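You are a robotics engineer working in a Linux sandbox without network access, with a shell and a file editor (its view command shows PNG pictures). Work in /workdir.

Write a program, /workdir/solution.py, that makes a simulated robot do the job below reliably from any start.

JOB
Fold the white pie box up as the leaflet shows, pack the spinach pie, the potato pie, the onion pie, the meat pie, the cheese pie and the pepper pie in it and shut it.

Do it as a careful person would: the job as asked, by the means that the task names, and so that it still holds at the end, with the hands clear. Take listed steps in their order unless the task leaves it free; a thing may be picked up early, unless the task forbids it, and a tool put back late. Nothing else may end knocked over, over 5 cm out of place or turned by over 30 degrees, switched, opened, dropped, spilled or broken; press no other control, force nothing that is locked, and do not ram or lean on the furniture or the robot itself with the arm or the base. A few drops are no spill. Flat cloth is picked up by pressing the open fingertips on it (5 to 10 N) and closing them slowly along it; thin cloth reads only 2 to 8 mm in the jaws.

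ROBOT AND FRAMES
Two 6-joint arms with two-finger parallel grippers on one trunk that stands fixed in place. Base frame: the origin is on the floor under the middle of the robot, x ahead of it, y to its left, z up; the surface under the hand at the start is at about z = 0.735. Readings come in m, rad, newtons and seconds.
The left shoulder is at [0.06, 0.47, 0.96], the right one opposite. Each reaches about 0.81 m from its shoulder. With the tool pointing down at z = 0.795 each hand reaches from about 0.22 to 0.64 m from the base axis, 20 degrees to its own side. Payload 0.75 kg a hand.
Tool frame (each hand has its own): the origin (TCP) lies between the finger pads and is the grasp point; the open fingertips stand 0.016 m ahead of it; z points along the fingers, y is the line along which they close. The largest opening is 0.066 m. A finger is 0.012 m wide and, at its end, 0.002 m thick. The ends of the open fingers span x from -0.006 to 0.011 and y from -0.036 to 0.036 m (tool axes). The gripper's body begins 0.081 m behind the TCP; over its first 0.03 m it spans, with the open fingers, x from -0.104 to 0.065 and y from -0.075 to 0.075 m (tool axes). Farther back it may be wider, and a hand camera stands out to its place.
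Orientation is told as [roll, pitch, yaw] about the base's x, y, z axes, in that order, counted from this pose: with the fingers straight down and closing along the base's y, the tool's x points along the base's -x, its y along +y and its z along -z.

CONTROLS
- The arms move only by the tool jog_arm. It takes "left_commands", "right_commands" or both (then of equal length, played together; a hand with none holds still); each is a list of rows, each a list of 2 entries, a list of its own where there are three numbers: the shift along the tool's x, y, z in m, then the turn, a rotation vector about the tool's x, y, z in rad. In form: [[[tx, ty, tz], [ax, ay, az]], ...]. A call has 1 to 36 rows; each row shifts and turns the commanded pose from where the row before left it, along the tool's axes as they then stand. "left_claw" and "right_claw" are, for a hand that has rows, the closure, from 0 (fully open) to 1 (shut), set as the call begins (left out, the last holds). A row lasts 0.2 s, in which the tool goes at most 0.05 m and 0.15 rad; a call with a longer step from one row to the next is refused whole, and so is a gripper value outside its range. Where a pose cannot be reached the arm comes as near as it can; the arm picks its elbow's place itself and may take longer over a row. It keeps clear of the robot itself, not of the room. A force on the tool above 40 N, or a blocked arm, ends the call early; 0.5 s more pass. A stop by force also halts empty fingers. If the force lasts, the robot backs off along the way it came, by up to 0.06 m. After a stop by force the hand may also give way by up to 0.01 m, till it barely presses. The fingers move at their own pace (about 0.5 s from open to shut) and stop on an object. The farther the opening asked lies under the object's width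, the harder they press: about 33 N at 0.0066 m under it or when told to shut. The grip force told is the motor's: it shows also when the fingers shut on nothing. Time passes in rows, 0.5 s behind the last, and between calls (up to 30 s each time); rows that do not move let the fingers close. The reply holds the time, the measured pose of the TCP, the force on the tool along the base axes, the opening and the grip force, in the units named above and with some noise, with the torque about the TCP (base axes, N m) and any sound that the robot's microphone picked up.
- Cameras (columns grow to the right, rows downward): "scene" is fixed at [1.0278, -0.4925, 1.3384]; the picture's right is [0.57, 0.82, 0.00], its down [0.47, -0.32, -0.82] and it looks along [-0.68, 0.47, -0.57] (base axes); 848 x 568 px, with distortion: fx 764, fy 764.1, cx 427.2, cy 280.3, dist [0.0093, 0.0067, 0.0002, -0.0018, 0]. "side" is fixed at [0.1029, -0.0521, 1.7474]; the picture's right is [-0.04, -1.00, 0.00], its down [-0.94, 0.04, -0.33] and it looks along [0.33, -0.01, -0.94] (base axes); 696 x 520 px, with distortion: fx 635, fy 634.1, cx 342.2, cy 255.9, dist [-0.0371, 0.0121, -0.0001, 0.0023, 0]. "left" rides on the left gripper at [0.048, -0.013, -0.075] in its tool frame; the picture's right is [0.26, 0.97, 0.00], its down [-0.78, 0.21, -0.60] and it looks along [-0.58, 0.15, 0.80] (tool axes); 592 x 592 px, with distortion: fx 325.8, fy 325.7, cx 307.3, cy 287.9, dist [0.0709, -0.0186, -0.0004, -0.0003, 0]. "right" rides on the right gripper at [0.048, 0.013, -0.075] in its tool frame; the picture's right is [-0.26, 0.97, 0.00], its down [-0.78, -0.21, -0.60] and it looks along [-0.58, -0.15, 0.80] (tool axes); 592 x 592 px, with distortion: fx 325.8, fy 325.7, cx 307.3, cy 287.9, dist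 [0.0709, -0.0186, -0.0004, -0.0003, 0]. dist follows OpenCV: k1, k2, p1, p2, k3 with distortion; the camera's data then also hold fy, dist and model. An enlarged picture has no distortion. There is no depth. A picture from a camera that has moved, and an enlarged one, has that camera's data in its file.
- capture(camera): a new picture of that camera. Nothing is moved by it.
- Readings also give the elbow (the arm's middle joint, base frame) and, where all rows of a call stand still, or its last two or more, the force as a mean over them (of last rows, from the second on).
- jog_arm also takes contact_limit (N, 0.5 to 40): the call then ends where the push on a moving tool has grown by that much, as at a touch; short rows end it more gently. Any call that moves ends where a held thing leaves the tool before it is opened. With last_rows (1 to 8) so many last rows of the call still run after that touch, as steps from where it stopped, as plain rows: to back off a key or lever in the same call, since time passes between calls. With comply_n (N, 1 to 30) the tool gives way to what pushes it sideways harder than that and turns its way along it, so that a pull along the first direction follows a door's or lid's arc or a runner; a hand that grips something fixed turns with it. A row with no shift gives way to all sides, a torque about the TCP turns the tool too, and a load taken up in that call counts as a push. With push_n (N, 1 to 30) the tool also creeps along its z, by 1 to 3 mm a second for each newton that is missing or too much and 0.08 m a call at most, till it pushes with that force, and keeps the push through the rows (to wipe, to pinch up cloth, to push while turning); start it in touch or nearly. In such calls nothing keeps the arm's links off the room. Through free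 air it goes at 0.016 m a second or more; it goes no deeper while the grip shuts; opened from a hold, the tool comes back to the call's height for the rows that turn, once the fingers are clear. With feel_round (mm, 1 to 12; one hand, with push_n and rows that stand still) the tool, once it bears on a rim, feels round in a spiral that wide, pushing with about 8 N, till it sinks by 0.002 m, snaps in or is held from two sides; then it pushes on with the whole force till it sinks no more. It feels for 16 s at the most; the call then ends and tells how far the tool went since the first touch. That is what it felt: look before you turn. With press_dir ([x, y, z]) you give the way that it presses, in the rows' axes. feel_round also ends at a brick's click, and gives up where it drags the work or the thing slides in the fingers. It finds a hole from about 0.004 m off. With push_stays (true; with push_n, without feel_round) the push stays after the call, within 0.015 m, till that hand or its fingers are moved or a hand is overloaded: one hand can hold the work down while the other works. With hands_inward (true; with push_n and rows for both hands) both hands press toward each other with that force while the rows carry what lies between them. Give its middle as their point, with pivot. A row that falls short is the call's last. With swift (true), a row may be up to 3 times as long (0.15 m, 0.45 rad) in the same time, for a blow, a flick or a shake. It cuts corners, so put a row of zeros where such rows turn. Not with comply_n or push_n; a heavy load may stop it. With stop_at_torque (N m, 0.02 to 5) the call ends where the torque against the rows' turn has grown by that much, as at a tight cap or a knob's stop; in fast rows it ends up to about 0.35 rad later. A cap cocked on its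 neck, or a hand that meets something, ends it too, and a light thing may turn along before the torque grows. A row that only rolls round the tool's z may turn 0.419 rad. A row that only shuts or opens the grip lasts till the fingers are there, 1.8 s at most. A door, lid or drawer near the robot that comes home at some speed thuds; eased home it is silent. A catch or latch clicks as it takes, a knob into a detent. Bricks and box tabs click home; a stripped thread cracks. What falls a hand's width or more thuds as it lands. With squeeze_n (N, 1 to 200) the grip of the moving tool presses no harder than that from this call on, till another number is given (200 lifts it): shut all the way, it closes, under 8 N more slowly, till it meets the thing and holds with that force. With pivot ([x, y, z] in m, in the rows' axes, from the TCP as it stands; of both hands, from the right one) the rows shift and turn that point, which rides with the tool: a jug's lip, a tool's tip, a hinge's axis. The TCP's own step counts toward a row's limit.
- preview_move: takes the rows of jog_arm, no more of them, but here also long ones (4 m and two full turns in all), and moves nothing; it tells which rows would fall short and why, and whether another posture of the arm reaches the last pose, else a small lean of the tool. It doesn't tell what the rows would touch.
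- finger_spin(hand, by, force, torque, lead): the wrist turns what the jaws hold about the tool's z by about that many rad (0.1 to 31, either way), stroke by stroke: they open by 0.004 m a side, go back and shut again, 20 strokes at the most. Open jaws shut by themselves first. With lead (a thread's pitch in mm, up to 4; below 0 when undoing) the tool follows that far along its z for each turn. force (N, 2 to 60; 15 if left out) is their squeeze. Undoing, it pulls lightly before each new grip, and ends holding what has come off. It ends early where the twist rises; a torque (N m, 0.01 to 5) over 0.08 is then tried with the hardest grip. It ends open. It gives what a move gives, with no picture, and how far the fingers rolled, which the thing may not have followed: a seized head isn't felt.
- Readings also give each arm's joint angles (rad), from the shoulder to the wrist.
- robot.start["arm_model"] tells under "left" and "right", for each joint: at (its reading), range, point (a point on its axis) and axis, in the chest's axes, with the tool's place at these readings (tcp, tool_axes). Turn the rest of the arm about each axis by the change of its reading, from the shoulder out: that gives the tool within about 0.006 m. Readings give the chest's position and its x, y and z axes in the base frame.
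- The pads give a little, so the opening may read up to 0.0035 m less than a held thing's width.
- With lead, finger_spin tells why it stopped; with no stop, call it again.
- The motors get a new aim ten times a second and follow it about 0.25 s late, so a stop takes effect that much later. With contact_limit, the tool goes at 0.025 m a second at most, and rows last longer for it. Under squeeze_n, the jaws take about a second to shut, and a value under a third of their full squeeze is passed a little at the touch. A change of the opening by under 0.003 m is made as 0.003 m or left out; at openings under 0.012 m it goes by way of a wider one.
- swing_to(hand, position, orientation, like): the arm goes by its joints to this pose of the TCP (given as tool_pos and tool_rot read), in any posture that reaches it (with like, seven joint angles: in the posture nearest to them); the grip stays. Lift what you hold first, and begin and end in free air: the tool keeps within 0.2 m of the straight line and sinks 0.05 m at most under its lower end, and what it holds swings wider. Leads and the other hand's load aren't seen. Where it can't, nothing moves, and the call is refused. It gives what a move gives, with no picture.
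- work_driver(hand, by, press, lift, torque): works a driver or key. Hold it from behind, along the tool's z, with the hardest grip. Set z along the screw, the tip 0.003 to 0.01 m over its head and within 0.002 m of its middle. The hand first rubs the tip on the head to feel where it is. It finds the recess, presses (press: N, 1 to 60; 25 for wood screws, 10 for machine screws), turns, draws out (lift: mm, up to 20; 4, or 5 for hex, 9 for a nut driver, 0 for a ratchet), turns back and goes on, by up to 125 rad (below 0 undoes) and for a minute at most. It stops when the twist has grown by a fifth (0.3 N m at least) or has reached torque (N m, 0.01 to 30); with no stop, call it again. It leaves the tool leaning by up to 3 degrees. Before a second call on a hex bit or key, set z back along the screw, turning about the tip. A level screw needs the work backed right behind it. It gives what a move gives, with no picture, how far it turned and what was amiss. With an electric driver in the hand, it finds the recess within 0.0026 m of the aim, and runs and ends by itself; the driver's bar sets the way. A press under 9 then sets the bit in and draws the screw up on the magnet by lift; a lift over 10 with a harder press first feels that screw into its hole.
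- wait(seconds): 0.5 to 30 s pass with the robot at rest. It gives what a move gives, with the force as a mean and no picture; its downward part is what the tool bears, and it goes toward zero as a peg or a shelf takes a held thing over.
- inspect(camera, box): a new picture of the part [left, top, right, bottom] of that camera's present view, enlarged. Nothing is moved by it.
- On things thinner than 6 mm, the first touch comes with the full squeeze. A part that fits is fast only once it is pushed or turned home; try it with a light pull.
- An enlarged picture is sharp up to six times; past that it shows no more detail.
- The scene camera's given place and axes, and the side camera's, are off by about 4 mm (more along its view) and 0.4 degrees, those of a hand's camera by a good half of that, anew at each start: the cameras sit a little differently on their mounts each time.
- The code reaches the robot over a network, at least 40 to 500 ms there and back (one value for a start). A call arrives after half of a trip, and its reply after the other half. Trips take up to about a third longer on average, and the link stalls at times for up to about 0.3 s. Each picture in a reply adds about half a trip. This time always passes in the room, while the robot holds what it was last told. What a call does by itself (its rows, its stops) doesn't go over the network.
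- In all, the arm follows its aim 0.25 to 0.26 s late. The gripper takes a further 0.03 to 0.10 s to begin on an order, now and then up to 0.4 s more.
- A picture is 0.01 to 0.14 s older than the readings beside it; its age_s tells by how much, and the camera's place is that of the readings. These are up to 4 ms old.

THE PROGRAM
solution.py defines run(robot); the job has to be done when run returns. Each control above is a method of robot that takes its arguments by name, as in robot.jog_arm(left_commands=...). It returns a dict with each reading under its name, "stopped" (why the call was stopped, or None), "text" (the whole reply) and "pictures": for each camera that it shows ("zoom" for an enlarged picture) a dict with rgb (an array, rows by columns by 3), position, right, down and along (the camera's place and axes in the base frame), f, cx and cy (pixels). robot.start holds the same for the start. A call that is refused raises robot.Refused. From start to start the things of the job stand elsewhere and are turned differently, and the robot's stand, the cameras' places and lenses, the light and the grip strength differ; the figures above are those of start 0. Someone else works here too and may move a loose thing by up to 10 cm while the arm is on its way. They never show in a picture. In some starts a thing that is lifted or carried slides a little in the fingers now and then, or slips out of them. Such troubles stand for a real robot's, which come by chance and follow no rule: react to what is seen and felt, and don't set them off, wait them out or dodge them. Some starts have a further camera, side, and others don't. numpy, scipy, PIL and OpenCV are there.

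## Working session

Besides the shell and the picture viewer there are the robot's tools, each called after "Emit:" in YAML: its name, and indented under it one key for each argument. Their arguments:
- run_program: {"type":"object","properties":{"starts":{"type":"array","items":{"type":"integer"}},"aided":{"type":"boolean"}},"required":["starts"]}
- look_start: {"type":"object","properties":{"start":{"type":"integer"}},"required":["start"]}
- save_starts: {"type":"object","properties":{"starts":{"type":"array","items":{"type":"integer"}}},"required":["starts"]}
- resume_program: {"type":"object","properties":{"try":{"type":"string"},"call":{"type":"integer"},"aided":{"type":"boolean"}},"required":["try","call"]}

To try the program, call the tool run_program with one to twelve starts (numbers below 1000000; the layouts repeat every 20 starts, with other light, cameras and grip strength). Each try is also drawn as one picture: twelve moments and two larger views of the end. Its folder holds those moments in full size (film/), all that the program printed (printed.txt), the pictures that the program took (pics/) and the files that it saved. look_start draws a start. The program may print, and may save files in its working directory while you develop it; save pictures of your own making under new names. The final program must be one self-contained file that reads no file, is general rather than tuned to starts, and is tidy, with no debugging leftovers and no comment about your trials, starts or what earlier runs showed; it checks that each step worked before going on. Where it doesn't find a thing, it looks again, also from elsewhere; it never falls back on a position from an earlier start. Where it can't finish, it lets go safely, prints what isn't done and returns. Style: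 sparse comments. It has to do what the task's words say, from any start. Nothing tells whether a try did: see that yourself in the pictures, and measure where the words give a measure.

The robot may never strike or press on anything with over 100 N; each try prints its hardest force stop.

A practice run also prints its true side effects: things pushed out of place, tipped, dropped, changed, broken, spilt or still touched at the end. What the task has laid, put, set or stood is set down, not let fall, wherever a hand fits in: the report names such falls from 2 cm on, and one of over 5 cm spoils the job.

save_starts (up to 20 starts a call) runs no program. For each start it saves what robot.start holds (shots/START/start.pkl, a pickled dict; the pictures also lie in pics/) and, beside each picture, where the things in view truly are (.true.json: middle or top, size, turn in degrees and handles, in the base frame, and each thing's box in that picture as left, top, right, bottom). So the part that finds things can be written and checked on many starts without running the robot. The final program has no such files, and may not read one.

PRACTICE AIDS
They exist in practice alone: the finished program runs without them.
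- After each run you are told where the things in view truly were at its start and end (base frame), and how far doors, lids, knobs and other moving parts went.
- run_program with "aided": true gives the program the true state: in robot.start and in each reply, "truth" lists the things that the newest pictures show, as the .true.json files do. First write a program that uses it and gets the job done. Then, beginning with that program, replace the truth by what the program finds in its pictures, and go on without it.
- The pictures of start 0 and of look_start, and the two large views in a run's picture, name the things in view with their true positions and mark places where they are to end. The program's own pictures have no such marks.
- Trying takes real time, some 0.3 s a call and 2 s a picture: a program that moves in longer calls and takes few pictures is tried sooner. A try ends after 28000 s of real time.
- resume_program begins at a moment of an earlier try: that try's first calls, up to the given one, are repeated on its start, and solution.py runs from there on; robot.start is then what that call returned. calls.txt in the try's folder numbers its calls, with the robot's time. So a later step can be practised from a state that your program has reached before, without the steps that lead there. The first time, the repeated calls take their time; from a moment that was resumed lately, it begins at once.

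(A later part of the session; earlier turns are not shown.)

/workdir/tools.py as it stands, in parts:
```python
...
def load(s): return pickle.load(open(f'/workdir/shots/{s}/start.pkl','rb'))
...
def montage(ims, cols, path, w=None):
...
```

```bash
cd /workdir && ls runs/092_start73/pics/*right.png | head -12; python3 -c "
from tools import *
import glob
f=sorted(glob.glob('runs/092_start73/pics/*_right.png'))[1:8]
montage([np.array(Image.open(x).convert('RGB')) for x in f],4,'/tmp/m.png',w=450)
for x in f: print(x, json.load(open(x.replace('.png','.json'))).get('age_s'))
"
```

```text
runs/092_start73/pics/000_right.png
runs/092_start73/pics/028_right.png
runs/092_start73/pics/031_right.png
runs/092_start73/pics/034_right.png
runs/092_start73/pics/036_right.png
runs/092_start73/pics/039_right.png
runs/092_start73/pics/041_right.png
runs/092_start73/pics/044_right.png
runs/092_start73/pics/054_right.png
runs/092_start73/pics/057_right.png
runs/092_start73/pics/061_right.png
runs/092_start73/pics/093_right.png
runs/092_start73/pics/028_right.png 0.074
runs/092_start73/pics/031_right.png 0.089
runs/092_start73/pics/034_right.png 0.081
runs/092_start73/pics/036_right.png 0.1
runs/092_start73/pics/039_right.png 0.089
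runs/092_start73/pics/041_right.png 0.094
runs/092_start73/pics/044_right.png 0.074
```

View /tmp/m.png

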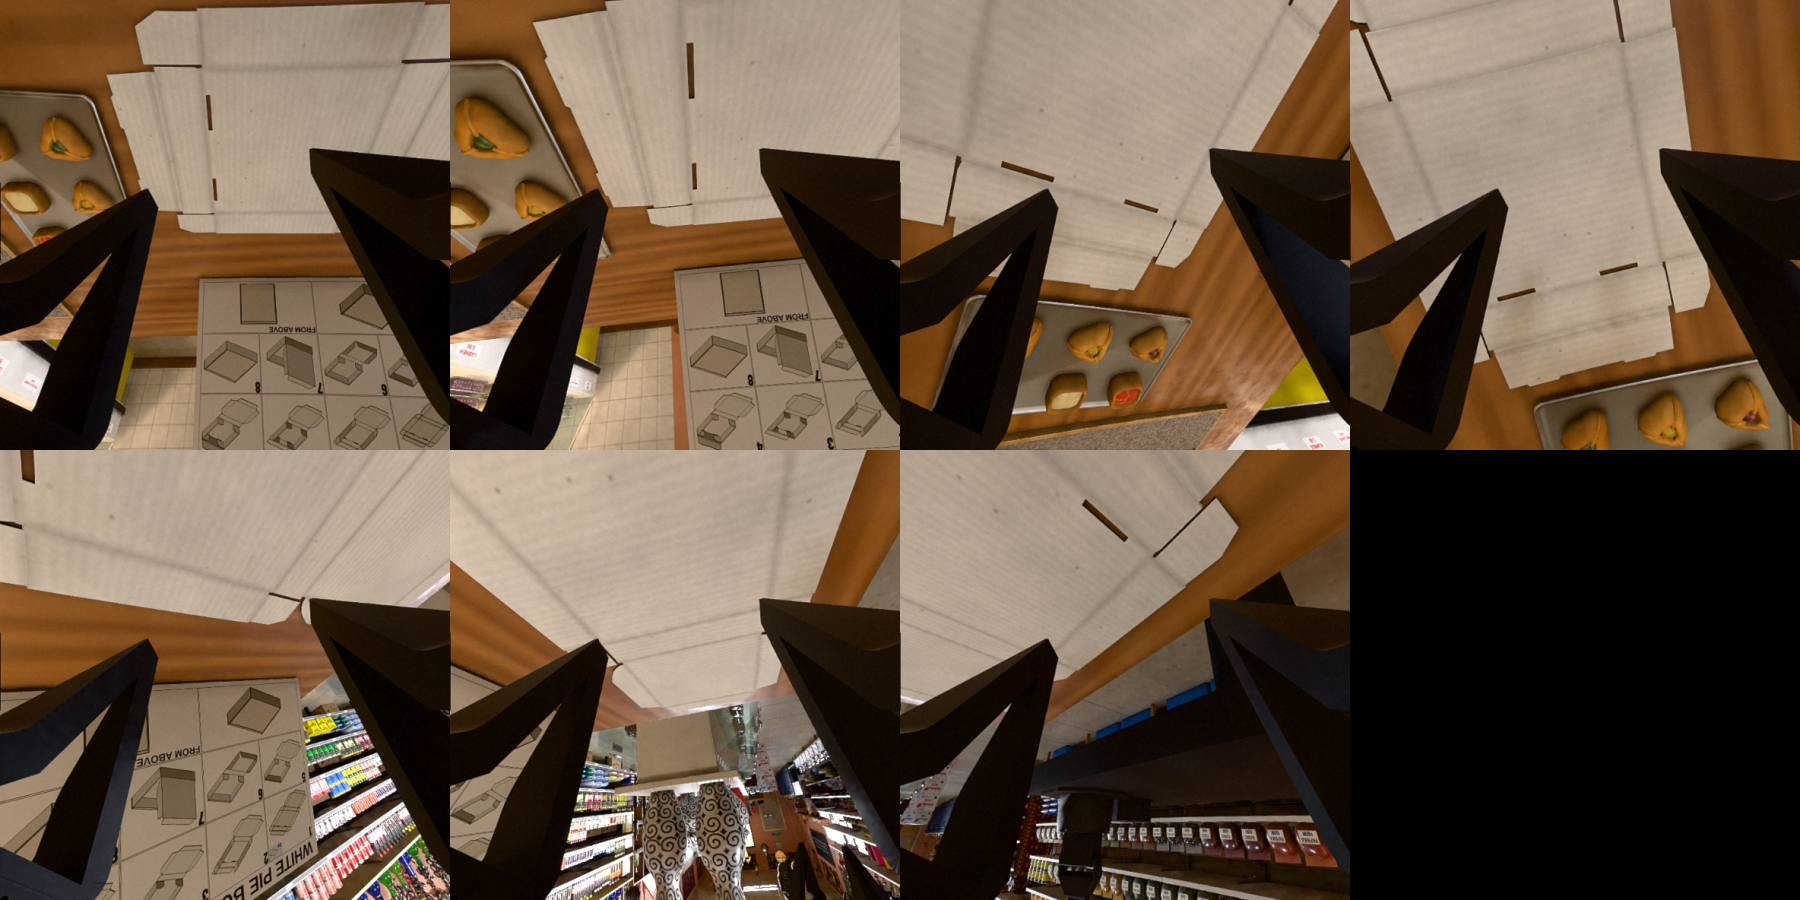

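```bash
cd /workdir && cat /tmp/sub.py && cat dry.py && cat src/x_dev.py | head -170 && cat src/x_exp.py
```

```text
def sub(f,a,b):
    f='/workdir/src/'+f if '/' not in f else f
    s=open(f).read(); assert s.count(a)==1,(f,a,s.count(a)); open(f,'w').write(s.replace(a,b))
# kinematic dry run: python3 dry.py [shot]
import os,sys,pickle,numpy as np
sys.path.insert(0,'/workdir'); import clear,tools
os.makedirs('/tmp/dry',exist_ok=True); os.chdir('/tmp/dry')
SHOT=int(sys.argv[1]) if len(sys.argv)>1 else 0
src=open('/workdir/solution.py').read()
G={'__name__':'sol'}; exec(compile(src,'solution.py','exec'),G)
TR=tools.truth(SHOT)
class Refused(Exception): pass
class Fake:
    Refused=Refused; start=tools.load(SHOT); n=0; rows=0; pics=0; op={}
    def reply(self,text=''):
        r={'t':0,'text':text,'stopped':None,'pictures':{**self.start['pictures'],'zoom':self.start['pictures']['scene']}}
        for a in JOB.rig.arms:
            T=a.chain.fk(a.q_goal); q=np.zeros(7); q[a.chain.keep]=a.q_goal
            r[a.name+'_tool_pos']=T[:3,3]; r[a.name+'_tool_rot']=G['Rot'].from_matrix(T[:3,:3]@G['DOWN']).as_euler('xyz')
            r[a.name+'_joint angles']=q; r[a.name+'_opening']=self.op.get(a.name,a.opening)
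            r[a.name+'_ft_force']=np.zeros(3); r[a.name+'_grip_force']=0; r[a.name+'_wrist_torque']=np.zeros(3)
        return r
    def jog_arm(self,**k):
        self.n+=1; self.rows+=max(len(k.get(h+'_commands',[])) for h in('left','right'))
        for h in('left','right'):
            if h+'_claw' in k: self.op[h]=0.066*(1-k[h+'_claw']) if k[h+'_claw']<1 else {3:0.04,40:0.008,12:0.008,6:0.015}.get(k.get('squeeze_n'),0.002)
        for a in JOB.rig.arms:
            if a.q_goal[2]<.6: print('ELBOW',a.name,a.q_goal.round(2),a.goal[:3,3].round(2))
        fr=sys._getframe(1); names=[]
        while fr: names.append(fr.f_code.co_name); fr=fr.f_back
        return self.reply('click, click' if 'click_tabs' in names and 'left_commands' in k and 'right_commands' in k else '')
    def swing_to(self,**k):
        self.n+=1; a=getattr(JOB,k['hand']); a.q_goal=np.array(k['like'])[a.chain.keep]; return self.reply()
    def wait(self,**k): self.n+=1; return self.reply()
    def capture(self,**k): self.n+=1; self.pics+=1; return self.reply()
    inspect=capture
P=G['Packing']; _i=P.__init__
def init(self,robot):
    global JOB
    _i(self,robot); JOB=self
P.__init__=init
_r=G['restore']
def restore(robot,text):
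    global JOB
    JOB=_r(robot,text); return JOB
G['restore']=restore
def quiet(*a,**k):
    if a and a[0] in('TROUBLE','STAGE'): print('#',*a)
for name in('checkpoint','peek','log_pies'): G[name]=lambda *a,**k:None
G['log']=quiet
B=TR['white pie box']; BLANK=G['flat_pose'](*B['centre'][:2],np.radians(B['yaw']))
G['find_blank']=lambda v:BLANK; G['fit_flat']=lambda v,C:(C,(np.zeros((99,3)),0,0),1); G['fit_mount']=lambda v,m,o:sys._getframe(1).f_locals['arm'].mount
G['Survey'].add=lambda *a:True; G['Survey'].solve=lambda *a:0
G['Job'].calibrate_fixed=lambda *a:None
G['table_edge']=lambda *a:float(os.environ.get('EDGE',0.415))
def look(self,*a,**k): f.n+=3; f.pics+=3
G['Job'].look=look
PIES={k[:-4]:[np.array(t['centre'][:2]),t['yaw']] for k,t in TR.items() if k.endswith(' pie')}
class Counter:
    def __init__(s,*a): pass
    def make(s,k): return G['Pie'](k,G['PIES'][k][0],PIES[k][0],G['PIE_FOOT'],PIES[k][1],1.0,s)
    def pies(s,c,half,least): return [s.make(k) for k in PIES if np.abs(PIES[k][0]-c).max()<half]
    def fit(s,c): s.__class__.last=min(PIES,key=lambda k:np.linalg.norm(PIES[k][0]-c)); return s.make(s.last)
    def clutter(s,xy): return np.mean([np.linalg.norm(xy[0]-p[0],axis=1)<.027 for p in PIES.values()])*6
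G['Counter']=Counter
_s=P.set_down
def set_down(self,goal): _s(self,goal); PIES[Counter.last][0]=G['apply'](goal,G['PIE_GRIP'])[:2]
P.set_down=set_down
_m=G['Job'].move
def move(self,*ch,**k):
    global MOVE
    MOVE=(dict(self.state),ch); r=_m(self,*ch,**k); MOVE=None; return r
MOVE=None; G['Job'].move=move
_p=G['Rig'].play
def play(self,joints,claws=None,*a,**k):
    n=max(len(q) for q in joints.values()); worst={}
    ops={m:(0.066*(1-claws[m]) if claws and m in claws else m.opening) for m in self.arms}
    prev={m:m.q_goal for m in self.arms}; jump=0
    fr=sys._getframe(1); where=[]
    while fr and fr.f_code.co_name!='<module>':
        if fr.f_code.co_name not in('follow','go','settle','move'): where.append((fr.f_code.co_name,fr.f_lineno))
        fr=fr.f_back
    swing=where[0][0]=='swing'
    for i in range(n):
        qs={m:(joints[m][min(i,len(joints[m])-1)] if m in joints else m.q_goal) for m in self.arms}
        jump=max(jump,*[np.abs(qs[m]-prev[m]).max() for m in qs]); prev=qs
        st=JOB.state if not MOVE else G['between'](MOVE[0],MOVE[1][0],(i+1)/n) if len(MOVE[1])==1 else None
        for key,v in clear.check(G,JOB,qs,ops,st if JOB.state['x'] else None,joints if swing else ()).items(): worst[key]=min(worst.get(key,9),v)
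    bad={key:round(v*1000) for key,v in worst.items() if v<float(os.environ.get('GAP',0.011))}
    if jump>0.3: bad['jump']=round(jump,2)
    if bad: print('tight',' '.join(f'{a}:{b}' for a,b in [w for w in where if w[0] not in('swing','grip','shut_')][:3]),bad)
    return _p(self,joints,claws,*a,**k)
G['Rig'].play=play
f=Fake(); G['experiment'](f); print('dry ok',f.n,'calls',f.rows,'rows',f.pics,'pics')


import pickle, base64, time, io, traceback
from PIL import Image
LOG = open('log.txt', 'w')
np.set_printoptions(suppress=True, precision=2, linewidth=200)
PEEK = True


def log(*a):
    print(*a, file=LOG, flush=True)


class Counted:
    def __init__(self, robot, n=0):
        self.robot, self.n, self.start, self.Refused, self.truth, self.t = robot, n, robot.start, robot.Refused, {}, 0

    def __getattr__(self, name):
        def call(**kw):
            r = getattr(self.robot, name)(**kw)
            self.n += 1
            self.t = r.get('t', self.t)
            for t in r.get('truth') or []:
                self.truth[t['name'].replace('white pie box', '').strip()] = dict(t, n=self.n)
            heard = [l for l in r['text'].splitlines() if any(w in l.lower() for w in ('sound', 'hear', 'click', 'thud', 'crack'))]
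            if heard:
                log('#', self.n, heard)
            return r
        return call


OWN = ('Job', 'Folding', 'Closing', 'Packing', 'Rig', 'Arm', 'Chain', 'View')


def checkpoint(job, name):
    robot, job.rig.robot = job.rig.robot, None
    reply, job.rig.reply = job.rig.reply, None
    for v in job.fixed.values():
        v.rgb = None

    class P(pickle.Pickler):
        def persistent_id(self, o):
            return o.__name__ if isinstance(o, type) and globals().get(o.__name__) is o and o.__name__ in OWN else None
    f = io.BytesIO()
    P(f, 2).dump(job)
    pickle.dump((robot.n, f.getvalue()), open(f'ck_{name}.pkl', 'wb'))
    job.rig.robot, job.rig.reply = robot, reply
    log('CHECKPOINT', name, robot.n, 't', round(robot.t))


def restore(robot, text):
    class U(pickle.Unpickler):
        def persistent_load(self, name):
            return globals()[name]
    n, blob = pickle.loads(base64.b64decode(text))
    job = U(io.BytesIO(blob)).load()
    job.rig.robot, job.rig.reply = Counted(robot, n), robot.start
    return job


NAMES = {'front wall': 'front', 'wall top': 'top', 'inner wall': 'inner', 'back wall': 'back', 'lid': 'lid', 'lid flap': 'lip'}
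for _s, _n in ((-1, 'left'), (1, 'right')):
    NAMES.update({_n + ' side': ('side', _s), _n + ' front ear': ('ear', _s), _n + ' back ear': ('heel', _s), _n + ' lid wing': ('wing', _s)})


def short(state, least=1.5):
    out = []
    for k, v in state.items():
        v = v * (1000 if k in ('x', 'y', 'rise') else 1)
        if abs(v) > least or k in ('x', 'y', 'yaw'):
            out.append(f"{k if isinstance(k, str) else k[0] + '-+'[k[1] > 0]}={v:.0f}")
    return ' '.join(out)


def truestate(job, truth=None, n=None):
    if truth is None:
        truth, n = job.rig.robot.truth, job.rig.robot.n
    if '' not in truth or truth['']['n'] < n - 6:
        return {}
    t = truth['']
    state = {NAMES[k]: v['now'] for k, v in truth.items() if k in NAMES and v['n'] >= n - 4}
    base = {**job.state, **state}
    parts = [(NAMES[k], np.array(v['pivot'])) for k, v in truth.items() if k in NAMES and v['n'] >= t['n'] - 3 and
             (NAMES[k] in ('front', 'top', 'inner', 'back', 'lid', 'lip') or NAMES[k][0] == 'side')]
    keys = ('x', 'y', 'yaw', 'roll', 'pitch')

    def misfit(x):
        F = placed({**base, **dict(zip(keys, x)), 'rise': x[5]})
        R = F['floor'][:3, :3]
        return np.r_[np.concatenate([F['floor'][:3, 3] - t['centre']] + [apply(F[k], PANELS[k][1][0]) - p for k, p in parts]) * 1000,
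                     (x[2] - t['yaw']) * (t['tilt'] < 30), (np.degrees(np.arccos(min(1, R[2, 2]))) - t['tilt']) * (t['tilt'] > 0), np.array(x[3:5]) * (3 if t['tilt'] == 0 else 0.001)]
    x = least_squares(misfit, [*t['centre'][:2], t['yaw'], base.get('roll', 0) + .01, base.get('pitch', 0) + .01, 0], x_scale=[.001, .001, 1, 1, 1, .001], max_nfev=12).x
    state = {**dict(zip(keys, x)), 'rise': x[5] if x[5] > 0.0015 else 0, **state}
    if t['tilt'] == 0:
        state.update(roll=0, pitch=0)
    return state


def peek(job, tag, centre=(0, 0, 0), span=0.2, cam='side'):
    """Enlarged picture round a point of the box, and the true angles."""
    r = job.rig.robot
    if not PEEK:
        return log('@', r.n, tag)
    cam = cam if cam in job.fixed else 'scene'
    v = job.fixed[cam]
    Q = apply(inv(v.T), apply(job.box, np.array(centre) / 1000))
    c, w = v.pixels(Q), v.f[0] * span / Q[2]
    box = [int(max(0, c[0] - w)), int(max(0, c[1] - w * .75)), int(min(v.size[0], c[0] + w)), int(min(v.size[1], c[1] + w * .75))]
    try:
        im = r.inspect(camera=cam, box=box)['pictures']['zoom']['rgb'].copy()
    except r.Refused:
        return log('@', r.n, tag, 'no picture')
    cv2.putText(im, f'{r.n} {tag}', (5, 22), 0, 0.7, (0, 255, 0), 2)
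    Image.fromarray(im).save(f'peek_{r.n:04d}.jpg', quality=88)
    log('@', r.n, tag, '|', short(truestate(job)))


def where(job, arm, point=FINGER):
    return (apply(inv(job.box) @ arm.at, point) * 1000).round().astype(int)


def log_stop(reply):
    if reply['stopped']:
        log('STOPPED', reply['stopped'][:200])


def packed_view(v, camera):
    return dict(png=cv2.imencode('.png', v.rgb)[1], f=v.f, c=v.c, dist=v.dist, T=v.T, camera=camera)


def log_look(job, arm, sights, state, spread, match):
    r = job.rig.robot
    true = truestate(job)
    count, share = match.count, match.share
    log('look', r.n, arm.name[0], f'{count:.0f} {share:.2f}', 'CHG', short({k: match.state[k] - state[k] for k in spread}, 3.5),
        *(('ERR', short({k: match.state[k] - true[k] for k in spread if k in true}, 3.5)) if true else ('NOW', short(match.state))))
    pickle.dump(dict(views=[dict(packed_view(s.view, s.camera), slack=s.slack[[0, 3]]) for s in sights], arm=arm.name, n=r.n, state=dict(state), spread=spread,
                     got=match.state, share=share, true=true, held=bool(job.held)), open(f'rec_{r.n:04d}.pkl', 'wb'))


def log_pies(job, tag, pies):
    r, out = job.rig.robot, []
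    true = {k[:-4]: t for k, t in r.truth.items() if k.endswith(' pie') and t['n'] >= r.n - 6}
    for pie in pies:
        text = f'{pie.name[:3]}({pie.score:.2f} ' + ('%.0f,%.0f' % tuple(job.in_box(pie.place) * 1000) if tag == 'in box' else '%.0f,%.0f' % tuple(pie.place * 1000))
        if true:
            name = min(true, key=lambda k: np.linalg.norm(true[k]['centre'][:2] - pie.place))
            text += ' e%.0f,%.0f' % tuple((pie.place - true[name]['centre'][:2]) * 1000) + ('' if name == pie.name else ' IS ' + name) + (f' tilt{true[name]["tilt"]}' if true[name]['tilt'] > 5 else '')
        out.append(text + ')')
    log('pies', r.n, tag, *out)
    for k, counter in enumerate({id(p.counter): p.counter for p in pies}.values()):
        pickle.dump(dict(view=packed_view(counter.view, counter.camera), true=true, tag=tag, state=dict(job.state)), open(f'pie_{r.n:04d}_{k}.pkl', 'wb'))


def run(robot):
    try:
        experiment(robot)
    except Exception:
        log(traceback.format_exc())
        print('EXC')


def experiment(robot):
    if 'STATE' in globals():
        job = restore(robot, STATE)
    else:
        job = Packing(Counted(robot))
        job.done = 0
    stages = job.stages()
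    for k in range(job.done, min(len(stages), globals().get('UNTIL', 99))):
        name, act, doubtful = stages[k]
        log('STAGE', k, name)
        reason = job.achieve(act, doubtful)
        if reason:
            return print('STOP', k, reason)
        job.done = k + 1
        log('STATE', short(job.state))
        checkpoint(job, f'{k + 1}')
    job.park(job.left, job.right)
    print('DONE')
```

```bash
cd /workdir && grep -h "gripped" runs/09[01]_*/log.txt runs/08[5-9]_*/log.txt | awk '{print $2, $3}' | head -150 | tr '\n' ';'; echo; grep -n -B6 -A6 "cannot reach" runs/091_start79/log.txt | cut -c1-250
```

```text
0.0427 3.0;0.0446 1.8;0.0426 3.1;0.0392 2.1;0.039 2.4;0.039 2.5;0.0428 3.2;0.0437 2.7;0.0431 2.3;0.0386 2.8;0.0403 1.8;0.0423 2.0;0.0401 4.4;0.0425 2.8;0.0445 1.8;0.0381 3.2;0.0391 2.5;0.0394 2.8;0.0402 4.1;0.0417 3.4;0.0402 3.6;0.0393 2.1;0.0378 3.5;0.036 4.0;0.0392 4.8;0.0425 2.5;0.0425 3.2;0.0392 2.4;0.0385 2.6;0.0389 2.2;0.0437 1.9;0.0405 4.1;0.0408 4.0;0.0366 4.2;0.0389 2.1;0.0379 2.9;0.0374 4.0;0.0425 2.5;0.041 2.6;0.0389 2.1;0.0382 2.9;0.0389 1.9;0.0437 1.6;0.0437 2.7;0.0394 4.8;0.0392 2.4;0.0392 2.8;0.0394 2.8;0.0429 1.9;0.0408 3.4;0.0405 2.9;0.0363 4.8;0.0384 3.1;0.0363 4.6;0.0432 2.0;0.0421 3.5;0.0413 3.8;0.0386 2.9;0.0377 2.9;0.0381 3.2;0.0412 3.7;0.0423 2.6;0.0426 2.4;0.0398 2.3;0.037 4.3;0.0377 3.5;0.0437 1.9;0.0418 2.0;0.0434 1.7;0.0394 1.9;0.0373 3.0;0.0374 3.0;0.0432 1.7;0.04 4.1;0.0418 2.9;0.0374 2.5;0.0371 3.6;0.0385 1.3;0.0431 2.2;0.0428 2.6;0.0405 3.0;0.0384 2.3;0.0367 4.2;0.037 3.7;0.0434 1.7;0.0434 1.8;0.0439 1.7;0.0385 2.5;0.0392 2.1;0.0398 2.4;0.0437 2.4;0.0411 3.5;0.04 4.0;0.0393 3.2;0.0393 2.8;0.0393 2.8;0.0438 1.7;0.0434 2.2;0.043 3.0;0.0392 2.2;0.0403 2.0;0.0403 1.7;0.0415 4.0;0.0418 3.7;0.0415 3.9;0.0403 2.0;0.0386 3.4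;0.0371 4.6;0.0398 4.2;0.0423 2.2;0.0417 2.3;0.0382 2.4;0.0391 2.4;0.0389 2.3;0.0412 4.2;0.0415 4.3;0.0418 2.8;0.0377 4.0;0.0377 3.7;0.0394 1.6;0.0393 4.6;0.0405 4.2;0.0418 3.0;0.0378 3.0;0.0432 3.0;0.038 4.4;0.0411 4.5;0.039 2.3;
56-STAGE 5 folding the flaps of the lid
57-look 231 r 1016 0.94 CHG x=0 y=0 yaw=0 ERR x=-0 y=-3 yaw=0
58-take ('side', -1) 0.0018
59-look 239 l 957 0.91 CHG x=3 y=-3 yaw=-0 ERR x=1 y=-2 yaw=0
60-take ('wing', -1) 0.0018
61-look 251 l 872 0.95 CHG x=2 y=-3 yaw=0 pitch=5 rise=4 ERR x=2 y=-2 yaw=0
62:TROUBLE the left hand cannot reach [0.525, 0.352, 0.814]
63-look 272 l 1264 0.93 CHG x=-1 y=-5 yaw=-0 ERR x=-1 y=-3 yaw=1
64-look 278 r 995 0.93 CHG x=0 y=1 yaw=0 ERR x=-0 y=-3 yaw=1
65-take ('side', -1) 0.0018
66-look 287 l 1057 0.85 CHG x=2 y=-3 yaw=-1 ERR x=0 y=-2 yaw=0
67-take ('wing', 1) 0.0021
68-look 299 l 954 0.95 CHG x=1 y=-2 yaw=-1 ERR x=-0 y=-1 yaw=0
```

```bash
cd /workdir && cat src/h_lid.py; sed -n 48,56p runs/091_start79/log.txt | cut -c1-300
```

```text
PACKING = dict(x=0.39, y=-0.01)
# The strokes that lay a flap over: the opening in mm, the hand's tilt and the force on the standing finger.
FLAT = ((55, 22, 21), (45, 30, 21), (35, 35, 20), (25, 33, 17), (16, 24, 15), (16, 8, 13))
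PARTLY = FLAT[:3] + ((29, 35, 18),)
# For each of the lid's flaps: where the box is held while it is bent and the grip that bends it,
# the grip, strokes and seconds that crease it, the angle at which it then rests and the least that will do.
Flap = namedtuple('Flap', 'x bending creasing strokes hold rest least')
FLAPS = {('wing', -1): Flap(0.44, (288, 19, -68, -1), (240, 20, -15, 1), FLAT, 0.5, 94, 85),
         ('wing', 1): Flap(0.39, (288, 19, 68, 1), (235, 20, -18, -1), FLAT, 0.5, 94, 85),
         'lip': Flap(0.40, (0, 17, 0, -1), (0, 20, 0, 1), PARTLY, 4, 71, 63)}
# The left fingertips' radius on the lid and their lean, by the angle between lid and table.
BEHIND = np.array([(45, 165, 80), (100, 135, 70), (135, 105, 50), (156, 105, 38), (166, 105, 35), (181, 105, 28)])


class Closing(Folding):
    """The leaflet's steps on the lid."""

    def bend_flaps(self, names):
        """The right hand tips the lid up off the table, and the left one grips its flaps and bends them."""
        left = self.left
        self.move(dict(STATION, x=0.44, y=0.0, pitch=-16, back=-2, lid=-1))
        for name in names:
            self.move(dict(x=FLAPS[name].x, y=0.0, yaw=0.0, roll=0.0, pitch=-16))
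            self.take(left, name, self.clasp(name, *FLAPS[name].bending), angle=5, opening=0.045, standoff=0.06)
            self.move({name: 108}, pace=1.5)
            self.rig.robot.wait(seconds=2)
            self.move({name: 63}, pace=1.5)
            self.let_go(left, 0.02, 0.075)
            self.state[name] = 57
        self.rig.swing({left: self.tip(0, 250, 120, aim(-90, 30))}, claws={left: 0.3})

    def crease_flap(self, name):
        """One finger stands on the lid while the other closes over the flap and lays it flat."""
        rig, arm, flap = self.rig, self.left, FLAPS[name]

        def stand(opening, tilt):
            anchor = min(42, 57.5 - 35 * np.cos(np.radians(self.state[name])))
            R = (placed({**self.state, name: 90 + tilt})[name] @ self.clasp(name, *flap.creasing))[:3, :3]
            spot = apply(placed(self.state)['lid'] @ crease(name, flap.creasing[0]), [-anchor / 1000, 0, CARD / 2])
            return pose(spot - R @ lowest_point(R, opening / 1000), R)
        self.approach(arm, lambda: up(stand(66, 15), 0.06))
        rig.go(arm, up(stand(66, 15), 0.04), up(stand(66, 15), 0.008), step=0.012)
        rig.go(arm, stand(66, 15), step=0.004, free=False)
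        inward = -(placed(self.state)['lid'] @ crease(name))[:3, 0]
        rig.go(arm, arm.goal, force=-20 * EZ, rest=2)
        for opening, tilt, force in flap.strokes:
            rig.go(arm, stand(opening, tilt), step=0.008, claw=1 - opening / 66, force=2 * inward - force * EZ)
        rig.robot.wait(seconds=flap.hold)
        rig.go(arm, arm.goal, force=-5 * EZ)
        rig.go(arm, up(stand(50, 10), 0.01), up(stand(50, 10), 0.06), claw=claw_for(0.05), free=False)
        self.state[name] = flap.rest
        self.overlook(arm, 230, {name: 20})

    def fold_flaps(self):
        left, right = self.left, self.right
        low = [name for name, flap in FLAPS.items() if self.state[name] < flap.least]
        if low:
            self.rig.swing({left: self.tip(-50, 370, 200, aim(-90, 40))}, claws={left: 0.3})
            self.take_wall(right)
            flat = [name for name in low if self.state[name] < 42]
            if flat:
                self.bend_flaps(flat)
            self.move(dict(STATION, back=0, lid=0, **PACKING))
            self.overlook(left, 230, dict.fromkeys(flat, 20))
            for name in low:
                for _ in range(3):
                    if 42 < self.state[name] < FLAPS[name].least:
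                        self.crease_flap(name)
            self.let_go(right, 0.04, 0.06)
        need(all(self.state[name] > flap.least for name, flap in FLAPS.items()), 'a flap of the lid does not stand')

    def behind(self, state, radius, lean):
        return self.against('lid', state, rotv(EZ * np.radians(state['yaw'])) @ aim(-90, lean), 0, radius, 0.04, finger=0)

    def push_lid(self, start, *stops, count=6, **options):
        """The left fingertips push the lid from behind; a stop is a change of state, their radius and their lean."""
        path = []
        for change, *end in stops:
            for s in np.linspace(0, 1, count + 1)[1:]:
                path.append(self.behind(between(self.state, change, s), *(np.array(start) * (1 - s) + s * np.array(end))))
            self.state, start = between(self.state, change, 1), end
        self.rig.follow({self.left: path}, free=False, **options)

    def raise_lid(self):
        """Lifts the lid by its near wing, then pushes the back upright from under it."""
        rig, left, right, wing = self.rig, self.left, self.right, ('wing', -1)
        self.fetch(right, **PACKING)
        self.press({right: (20, -38, aim(88, 21))}, 10, 0.066)
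        if self.state['back'] < 17:
            self.take(left, wing, self.clasp(wing, 250, 18, -40, 1))
            self.move(dict(back=73, lid=6), pace=1.2)
            rig.robot.wait(seconds=2)
            self.move(dict(back=36, lid=2), pace=1.5)
            self.let_go(left, 0.025, 0.05)
            self.state.update(back=23, lid=0)
        self.approach(left, lambda: self.tip(0, 400, 220, aim(-90, 55)), {'back': 10}, claw=0.4)
        need(self.state['back'] + self.state['lid'] > 15, 'the lid does not stay off the table')
        under = up(self.behind(self.state, 160, 75), -0.012)
        rig.swing({left: pose(EY * 0.08) @ under})
        rig.go(left, under)
        self.push_lid((160, 75), (dict(back=72, lid=10), 110, 80), (dict(back=92, lid=10), 60, 70))
        peek(self, 'up', (0, 100, 50), 0.25)  # dev
        rig.robot.wait(seconds=4)
        self.push_lid((60, 70), (dict(back=72, lid=8), 80, 80), (dict(back=45, lid=4), 100, 85), count=4)
        rig.go(left, pose(EY * 0.1) @ left.goal)
        self.lift(right)
        self.state.update(back=48, lid=2)
        self.overlook(right, 30, {'back': 15})
        need(self.state['back'] > 32, 'the back does not stand')

    def lower_lid(self, *lids, **options):
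        for lid in lids:
            start, end = ([np.interp(angle, BEHIND[:, 0], column) for column in BEHIND.T[1:]]
                          for angle in (self.state['back'] + self.state['lid'], 90 + lid))
            self.push_lid(start, (dict(back=90, lid=lid), *end), **options)

    def tuck_lid(self):
        """The left hand lowers the lid while the right one holds the front and leads the lip in behind it."""
        rig, left, right = self.rig, self.left, self.right

        def horn(lean=45):
            return turn_about(apply(self.box, [0, -0.092, 0.040]), self.box[:3, 0], np.radians(lean - 45)) @ self.tip(0, -92, 37, aim(90, 45, 90))

        def behind(gap):
            radius, lean = (np.interp(self.state['back'] + self.state['lid'], BEHIND[:, 0], column) for column in BEHIND.T[1:])
            return self.behind({**self.state, 'back': self.state['back'] - gap}, radius, lean)
        rig.swing({left: behind(20)}, claws={left: 0.4})
        self.approach(right, lambda: back(horn(), 0.06), {'back': 6}, claw=claw_for(0.036))
        rig.go(right, back(horn(), 0.025), horn(), step=0.012)
        rig.settle(right, horn())
        rig.grip(right, 1, squeeze_n=6, rows=4)
        need(0.009 < rig.shut(right, squeeze_n=6) < 0.021, 'the right hand got no hold of the front')
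        rig.go(left, behind(8))
        self.state['back'] -= 8
        self.lower_lid(*[lid for lid in (10, 45) if lid > self.state['lid']], 66)
        peek(self, f'up {right.opening}', (0, 0, 50), 0.2)  # dev
        rig.go(right, horn(33), horn(20), step=0.008, free=False)
        self.lower_lid(76, 82, count=3, forces={left: -4 * EZ})
        peek(self, 'lid 82', (0, -60, 50), 0.12)  # dev
        rig.go(right, horn(33), horn(), step=0.008, free=False)
        self.lower_lid(87, count=3, forces={left: -4 * EZ})
        rig.grip(right, claw_for(right.opening + 0.004), squeeze_n=200)
        rig.go(right, up(back(right.goal, 0.04), 0.005), step=0.01, free=False)
        self.state['lip'] = 88

    def press_lid(self):
        rig, left = self.rig, self.left
        self.lower_lid(91, count=3, forces={left: -14 * EZ})
        rig.robot.wait(seconds=10)
        peek(self, 'pressed', (0, -60, 50), 0.12)  # dev
        rig.go(left, left.goal, force=-3 * EZ)
        rig.go(left, up(left.goal, 0.03), step=0.01, free=False)
        peek(self, 'off', (0, 0, 50), 0.2)  # dev

    def shut(self):
        rig, left, right = self.rig, self.left, self.right
        if self.state['back'] + self.state['lid'] < 170:
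            self.fetch(right, **PACKING)
            self.tuck_lid()
        else:
            self.approach(left, lambda: up(self.behind(self.state, 105, 28), 0.06), claw=0.4)
            rig.go(left, self.behind(self.state, 105, 28), step=0.01)
        self.press_lid()
        self.park(left)
        self.overlook(right, 0, {'back': 3, 'lid': 4})
        need(self.state['back'] + self.state['lid'] > 179, 'the lid does not stay down')
@ 196 over | x=411 y=85 yaw=-0 side-=90 ear-=102 front=91 inner=17 heel-=94 top=55 ear+=99
@ 200 pinch 0.0084 | x=411 y=85 yaw=-0 side-=90 ear-=90 front=90 inner=109 heel-=94 top=71 ear+=90
look 208 l 783 0.94 CHG x=1 y=-0 yaw=-0 top=4 ERR x=0 y=-3 yaw=0 inner=5
# 215 ['heard: click, click']
@ 216 push 8 0.0087 [-46 -95  11] [ 40 -99  44] | x=412 y=81 yaw=-1 side-=90 ear-=90 front=90 inner=97 heel+=96 side+=89 top=83 ear+=90
look 226 l 1291 0.93 CHG x=-4 y=-1 yaw=1 ERR x=-1 y=-3 yaw=0
STATE x=407 y=-1 yaw=0 front=90 top=80 inner=100 side+=88 ear+=90 heel+=96 wing+=2 side-=90 ear-=90 heel-=94
CHECKPOINT 5 226 t 392
STAGE 5 folding the flaps of the lid
```

```bash
cd /workdir && cat src/g_fold.py
```

```text
STATION = dict(x=0.41, y=0.055, yaw=0.0, **LEVEL)
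WALL = ('side', -1)
# A crease keeps this share of the angle that it is folded to.
KEPT = 0.575
HANGING, STRAIGHT = dict(back=5.5, lid=5.5, lip=2), dict(back=0, lid=0, lip=0)


class Folding(Job):
    """The leaflet's steps up to the rolled front."""

    def drag(self, x, y):
        """Slides the flat blank square to a new place under the fingertips of both hands."""
        spots = {self.right: (-40, -130, aim(50, 15)), self.left: (30, 170, aim(-35, 10))}
        self.press(spots, 7)
        local = {arm: apply(inv(self.box), arm.goal[:3, 3]) for arm in spots}
        goal = flat_pose(x, y, 0)
        way = line(self.box, goal, 0.014, 0.045)
        pull = 3 * unit(goal[:3, 3] - self.box[:3, 3] + 1e-9) - 7 * EZ
        self.rig.follow({arm: [pose(apply(B, local[arm]), spots[arm][2]) for B in way] for arm in spots},
                        forces={arm: pull for arm in spots})
        self.state.update(place_of(goal))
        self.lift(*spots)

    def find_table_edge(self):
        arm = self.left
        for x, y in ((0.36, 0.33), (0.33, 0.41), (0.4, 0.27)):
            self.rig.swing({arm: pose([x, y, 0.95], aim(10, 5))}, claws={arm: 0})
            edge = table_edge(self.rig.picture(arm.name), arm.camera)
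            if edge is not None:
                log('edge', edge)  # dev
                return edge
        raise Trouble('the edge of the table was not found')

    def take_lip(self):
        """Slides the lip out over the edge of the table, where the left hand can grip it."""
        rig, arm = self.rig, self.left
        y = self.find_table_edge() - 0.322
        self.overlook(arm, 100)
        for _ in range(4):
            self.drag(STATION['x'], y)
            self.park(self.right)
            self.approach(arm, lambda: self.tip(0, 270, 130, aim(-90, 10)), claw=0)
            if abs(self.state['x'] - STATION['x']) < 0.025 and abs(self.state['y'] - y) < 0.005 and abs(self.state['yaw']) < 3.5:
                break
        else:
            raise Trouble('the box would not slide to the edge of the table')
        rig.swing({arm: self.tip(0, 390, 90, aim(-90, 65, -90))}, claws={arm: claw_for(0.04)}, rest=0)
        self.take(arm, 'lip', self.clasp('lip', 0, 11, flip=-1), angle=12, look=False)
        self.move(HANGING)

    def raise_far_side(self):
        arm, name, tilted = self.right, ('side', 1), {**STATION, **STRAIGHT}
        self.move(dict(STATION, x=0.43, roll=15), dict(tilted, x=0.425, roll=30), dict(x=0.345, roll=75))
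        self.take(arm, name, self.clasp(name, -70, 22, -17, 1), angle=12, opening=0.052)
        self.move({**tilted, name: 60, 'x': 0.35, 'roll': 75}, {name: 146, 'x': 0.413, 'roll': 40})
        peek(self, 'folded', (50, 0, 0), 0.2)  # dev
        self.rig.robot.wait(seconds=4)
        self.move({name: 146 * KEPT, 'x': 0.373, 'roll': 62})
        self.let_go(arm)
        self.rig.swing({arm: pose([0.33, -0.2, 0.98], aim(40, 10))})
        self.move(dict(x=0.425, roll=30), {**STATION, **HANGING, 'x': 0.42})

    def raise_near_side(self):
        arm, tilted = self.right, {**STATION, **STRAIGHT, 'x': 0.42}
        self.move(dict(tilted, roll=-30), dict(roll=-58))
        self.take(arm, WALL, self.clasp(WALL, -74, 27, 20, -1), angle=12, opening=0.052)
        self.move({**tilted, WALL: 60, 'roll': -30}, {**STATION, **HANGING, WALL: 110, 'x': 0.39}, {WALL: 144, 'x': 0.375})
        peek(self, 'folded', (-50, 0, 0), 0.2)  # dev
        self.rig.robot.wait(seconds=4)
        self.move({**STATION, WALL: 146 * KEPT})

    def raise_sides(self):
        left, right = self.left, self.right
        low = [name for name in SIDES if self.state[name] < 65]
        if low:
            self.take_lip()
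            if ('side', 1) in low:
                self.raise_far_side()
            if WALL in low:
                self.raise_near_side()
            self.let_go(left, 0.02, 0.06)
            self.state.update(STRAIGHT)
            self.lift(left)
            if right in self.held:
                self.let_go(right)
            self.park(right)
            self.overlook(left, 50, dict.fromkeys(low, 30))
        need(min(self.state[name] for name in SIDES) > 65, 'a side does not stand')

    def take_wall(self, arm, opening=0.04):
        """Grips the near side as a handle for the box."""
        local = self.clasp(WALL, 52, 18, -28, 1) if arm is self.left else self.clasp(WALL, 62, 18, 25, -1)
        self.take(arm, WALL, local, angle=82, opening=opening)

    def fetch(self, arm, x, y):
        """Brings the box back by its near side if it has strayed from a place."""
        if np.hypot(self.state['x'] - x, self.state['y'] - y) > 0.03 or abs(self.state['yaw']) > 9:
            self.take_wall(arm, 0.03)
            self.move(dict(STATION, x=x, y=y))
            self.let_go(arm, 0.025)
            self.overlook(arm, 30, {WALL: 8})

    def push_ear(self, arm, name, R, to, radius):
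        """A fingertip folds an ear past upright, so that it springs back to upright."""
        rig, side, path = self.rig, ('side', name[1]), []
        for angle in np.linspace(self.state[name] - 18, to, 18):
            state = {**self.state, name: angle, side: self.state[side] - 4 * max(0, angle - 90) / 75}
            path.append(self.against(name, state, self.box[:3, :3] @ R, name[1] * 108.5, radius, level=True))
        rig.swing({arm: up(path[0], 0.06)}, claws={arm: 1}, rest=0)
        rig.go(arm, path[0], step=0.02, rest=0)
        rig.follow({arm: path}, free=False)
        peek(self, f'{name}', (60 * name[1], 100 if name[0] == 'heel' else -100, 0), 0.13)  # dev
        rig.robot.wait(seconds=4)
        rig.follow({arm: path[:-10:-1] + line(path[-9], up(path[-9], 0.06), 0.02)}, free=False)
        self.state[name] = to * KEPT

    def square(self, arm, name, R):
        """Pushes a side that leans out back upright."""
        end = self.against(name, {**self.state, name: 97}, self.box[:3, :3] @ R, -70, 22, level=True)
        start = pose(self.box[:3, 0] * name[1] * 0.028) @ end
        self.rig.go(arm, up(start, 0.05), start, step=0.025, rest=0)
        self.rig.go(arm, end, step=0.006, free=False)
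        self.rig.go(arm, start, up(start, 0.05), step=0.02, free=False, rest=0)
        self.state[name] = 82

    def fold_heels(self):
        left, right = self.left, self.right
        self.fetch(left, STATION['x'], STATION['y'])
        low = [name for name in HEELS if self.state[name] < 80]
        if low:
            self.rig.swing({left: self.tip(20, 170, 110, aim(-60, 22))}, rest=0)
            self.press({right: (0, -30, aim(88, 38))}, 9, 0.066)
            for name in low:
                self.approach(left, lambda: self.tip(20 * name[1], 170, 110, aim(-60, 15)), {**dict.fromkeys(SIDES, 6), ('heel', 1): 6})
                self.push_ear(left, name, aim(-60 if name[1] > 0 else -85, 22), 165, 33)
            self.lift(right)
            self.park(right)
            self.state[WALL] -= 10 * (('heel', -1) in low)
            self.overlook(left, 50, {**dict.fromkeys(SIDES, 10), **dict.fromkeys(low, 30)})
        need(min(self.state[name] for name in HEELS) > 80, 'a back ear is not folded in')

    def fold_ears(self):
        left, right = self.left, self.right
        self.fetch(left, STATION['x'], STATION['y'])
        low = [name for name in EARS if self.state[name] < 70]
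        if low:
            self.press({left: (0, 35, aim(-90, 35))}, 9, 0.066)
            for name in low:
                self.approach(right, lambda: self.tip(0, -160, 110, aim(65, 15)), {**dict.fromkeys(SIDES, 6), ('ear', 1): 6})
                if name[1] > 0:
                    self.push_ear(right, name, aim(70, 28), 142, 37)
                    self.square(right, ('side', 1), aim(70, 28))
                else:
                    self.push_ear(right, name, aim(85, 20), 142, 35)
                    self.state[WALL] = max(self.state[WALL], 75)
            self.lift(left)
            self.park(left)
            self.overlook(right, -40, {**dict.fromkeys(SIDES, 8), **dict.fromkeys(low, 30)})
        need(min(self.state[name] for name in EARS) > 70, 'a front ear is not folded in')

    def raise_front(self):
        """The left hand tips the box by its near side, so that the right one can grip the front and fold it up."""
        right, station = self.right, dict(STATION, y=0.08)
        self.move({**station, 'roll': -25, WALL: 88})
        self.take(right, 'inner', self.clasp('inner', -50, 17, 5, 1), angle=35, standoff=0.045)
        self.move({**station, WALL: 91, 'front': 50, 'top': 0, 'inner': 5}, dict(front=88, inner=0))
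        self.rig.robot.wait(seconds=3)
        self.move(dict(front=55))
        self.let_go(right, 0.03, 0.04)
        self.state.update(front=42, inner=5)
        peek(self, 'front up', (-50, -100, 0), 0.2)  # dev

    def roll_front(self):
        """One finger pushes the front upright and over; then both fingers come down astride it."""
        rig, arm, left = self.rig, self.right, self.left
        fresh = self.state['top'] + self.state['inner'] < 40

        def push(front, bend, lean, radius):
            R = self.box[:3, :3] @ aim(90, lean, 90)
            if fresh:
                return self.against('inner', {**self.state, 'front': front, 'top': bend * 0.75, 'inner': bend * 0.25}, R, -45, radius, 0.04)
            return self.against('front', {**self.state, 'front': front}, R, -45, radius + 13, 0.04)
        rig.follow({left: [left.goal] * 2}, forces={left: -8 * EZ})
        front = self.state['front'] + 10
        start = pose(self.box[:3, :3] @ [0, -0.015, 0]) @ push(front - 6, 0, 40, 21)
        rig.go(arm, pose([0, -0.02, 0.05]) @ start, start, claw=claw_for(0.04))
        path = [push(angle, 0, 40 - 5 * s, 21 + 2 * s) for angle, s in np.linspace((front, 0), (90, 1), 7)]
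        path += [push(90, bend, 35 - bend / 3, 23 + bend / 60) for bend in (15, 30, 45, 60) if fresh]
        rig.follow({arm: path + line(path[-1], self.tip(-48, -85, 50 if fresh else 36, aim(0, 3)), 0.006, 0.08)}, free=False)
        peek(self, 'over', (-30, -100, 0), 0.15)  # dev
        rig.go(arm, self.tip(-48, -86, 9, aim(0, 18)), step=0.006, free=False)
        rig.go(arm, self.tip(-48, -93.1, 9, aim(0, 18)), step=0.003, claw=1, squeeze_n=40, free=False, rest=4)
        self.pinch_roll()
        self.state.update({'front': 90, 'top': 66, 'inner': 114, **dict.fromkeys(EARS + SIDES, 90)})

    def pinch_roll(self):
        """A hard pinch lays the inner wall against the front; a light one then lets it slide."""
        rig, arm = self.rig, self.right
        opening = rig.shut(arm, squeeze_n=40)
        peek(self, f'pinch {arm.opening}', (-30, -100, 0), 0.15)  # dev
        need(0.006 < opening < 0.0115, 'the front did not roll over')
        rig.grip(arm, claw_for(0.013), rows=1)
        rig.grip(arm, 1, squeeze_n=12, rows=7)

    def click_tabs(self):
        """The left hand presses the roll down while the right one keeps it together; gives whether it clicked."""
        rig, left, right = self.rig, self.left, self.right
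        self.approach(left, lambda: self.tip(45, 40, 60, aim(-90, 25)), {'top': 5, 'inner': 5})
        R = aim(-90, 69, -90)
        end = lowest_point(R, 0)
        rig.go(left, self.tip(40, 10, 110, aim(-90, 50), end), claw=1)
        rig.swing({left: self.tip(40, -30, 100, R, end)})
        for v in (-98, -95, -101):
            ridge = self.tip(40, v, 48, R, end)
            rig.go(left, up(ridge, 0.03), up(ridge, 0.012), step=0.01)
            rig.settle(left, up(ridge, 0.008))
            rig.go(left, up(ridge, -0.004), step=0.003, free=False)
            for force in (8, 15, 21, 27, 33, 33):
                if rig.clicks < 2:
                    rig.follow({left: [left.goal], right: [right.goal]}, forces={left: -force * EZ, right: -12 * EZ}, rest=3)
                    peek(self, f'push {force} {right.opening} {where(self, right)} {where(self, left, end)}', (40, -95, 30), 0.08)  # dev
            rig.go(left, up(ridge, 0.03), free=False, rest=0)
            if rig.clicks >= 2:
                break
            rig.go(right, right.goal, free=False)
            self.pinch_roll()
        rig.go(left, self.tip(40, -30, 110, R, end), free=False)
        return rig.clicks >= 2

    def close_front(self):
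        rig, left, right = self.rig, self.left, self.right
        if self.state['front'] < 84 or self.state['top'] + self.state['inner'] < 165:
            rig.swing({right: self.tip(-55, -200, 120, aim(95, 30, 90))}, rest=0)
            self.take_wall(left)
            if self.state['front'] < 30:
                self.raise_front()
            else:
                self.move({**STATION, 'y': 0.08, WALL: 91})
            rig.clicks = 0
            self.roll_front()
            self.let_go(left, 0.025, 0.04)
            clicked = self.click_tabs()
            rig.go(right, pose([0, -self.state['y'], 0.001]) @ right.goal, step=0.015, free=False)
            self.state.update(y=0.0, top=80, inner=100)
            rig.grip(right, 0.6, squeeze_n=200)
            rig.go(right, back(right.goal, 0.05))
            self.park(right)
            self.overlook(left, 20, {'front': 5} if clicked else dict.fromkeys(('front', 'top', 'inner'), 20))
        need(self.state['front'] > 84 and self.state['top'] + self.state['inner'] > 165, 'the front does not stay rolled')
```

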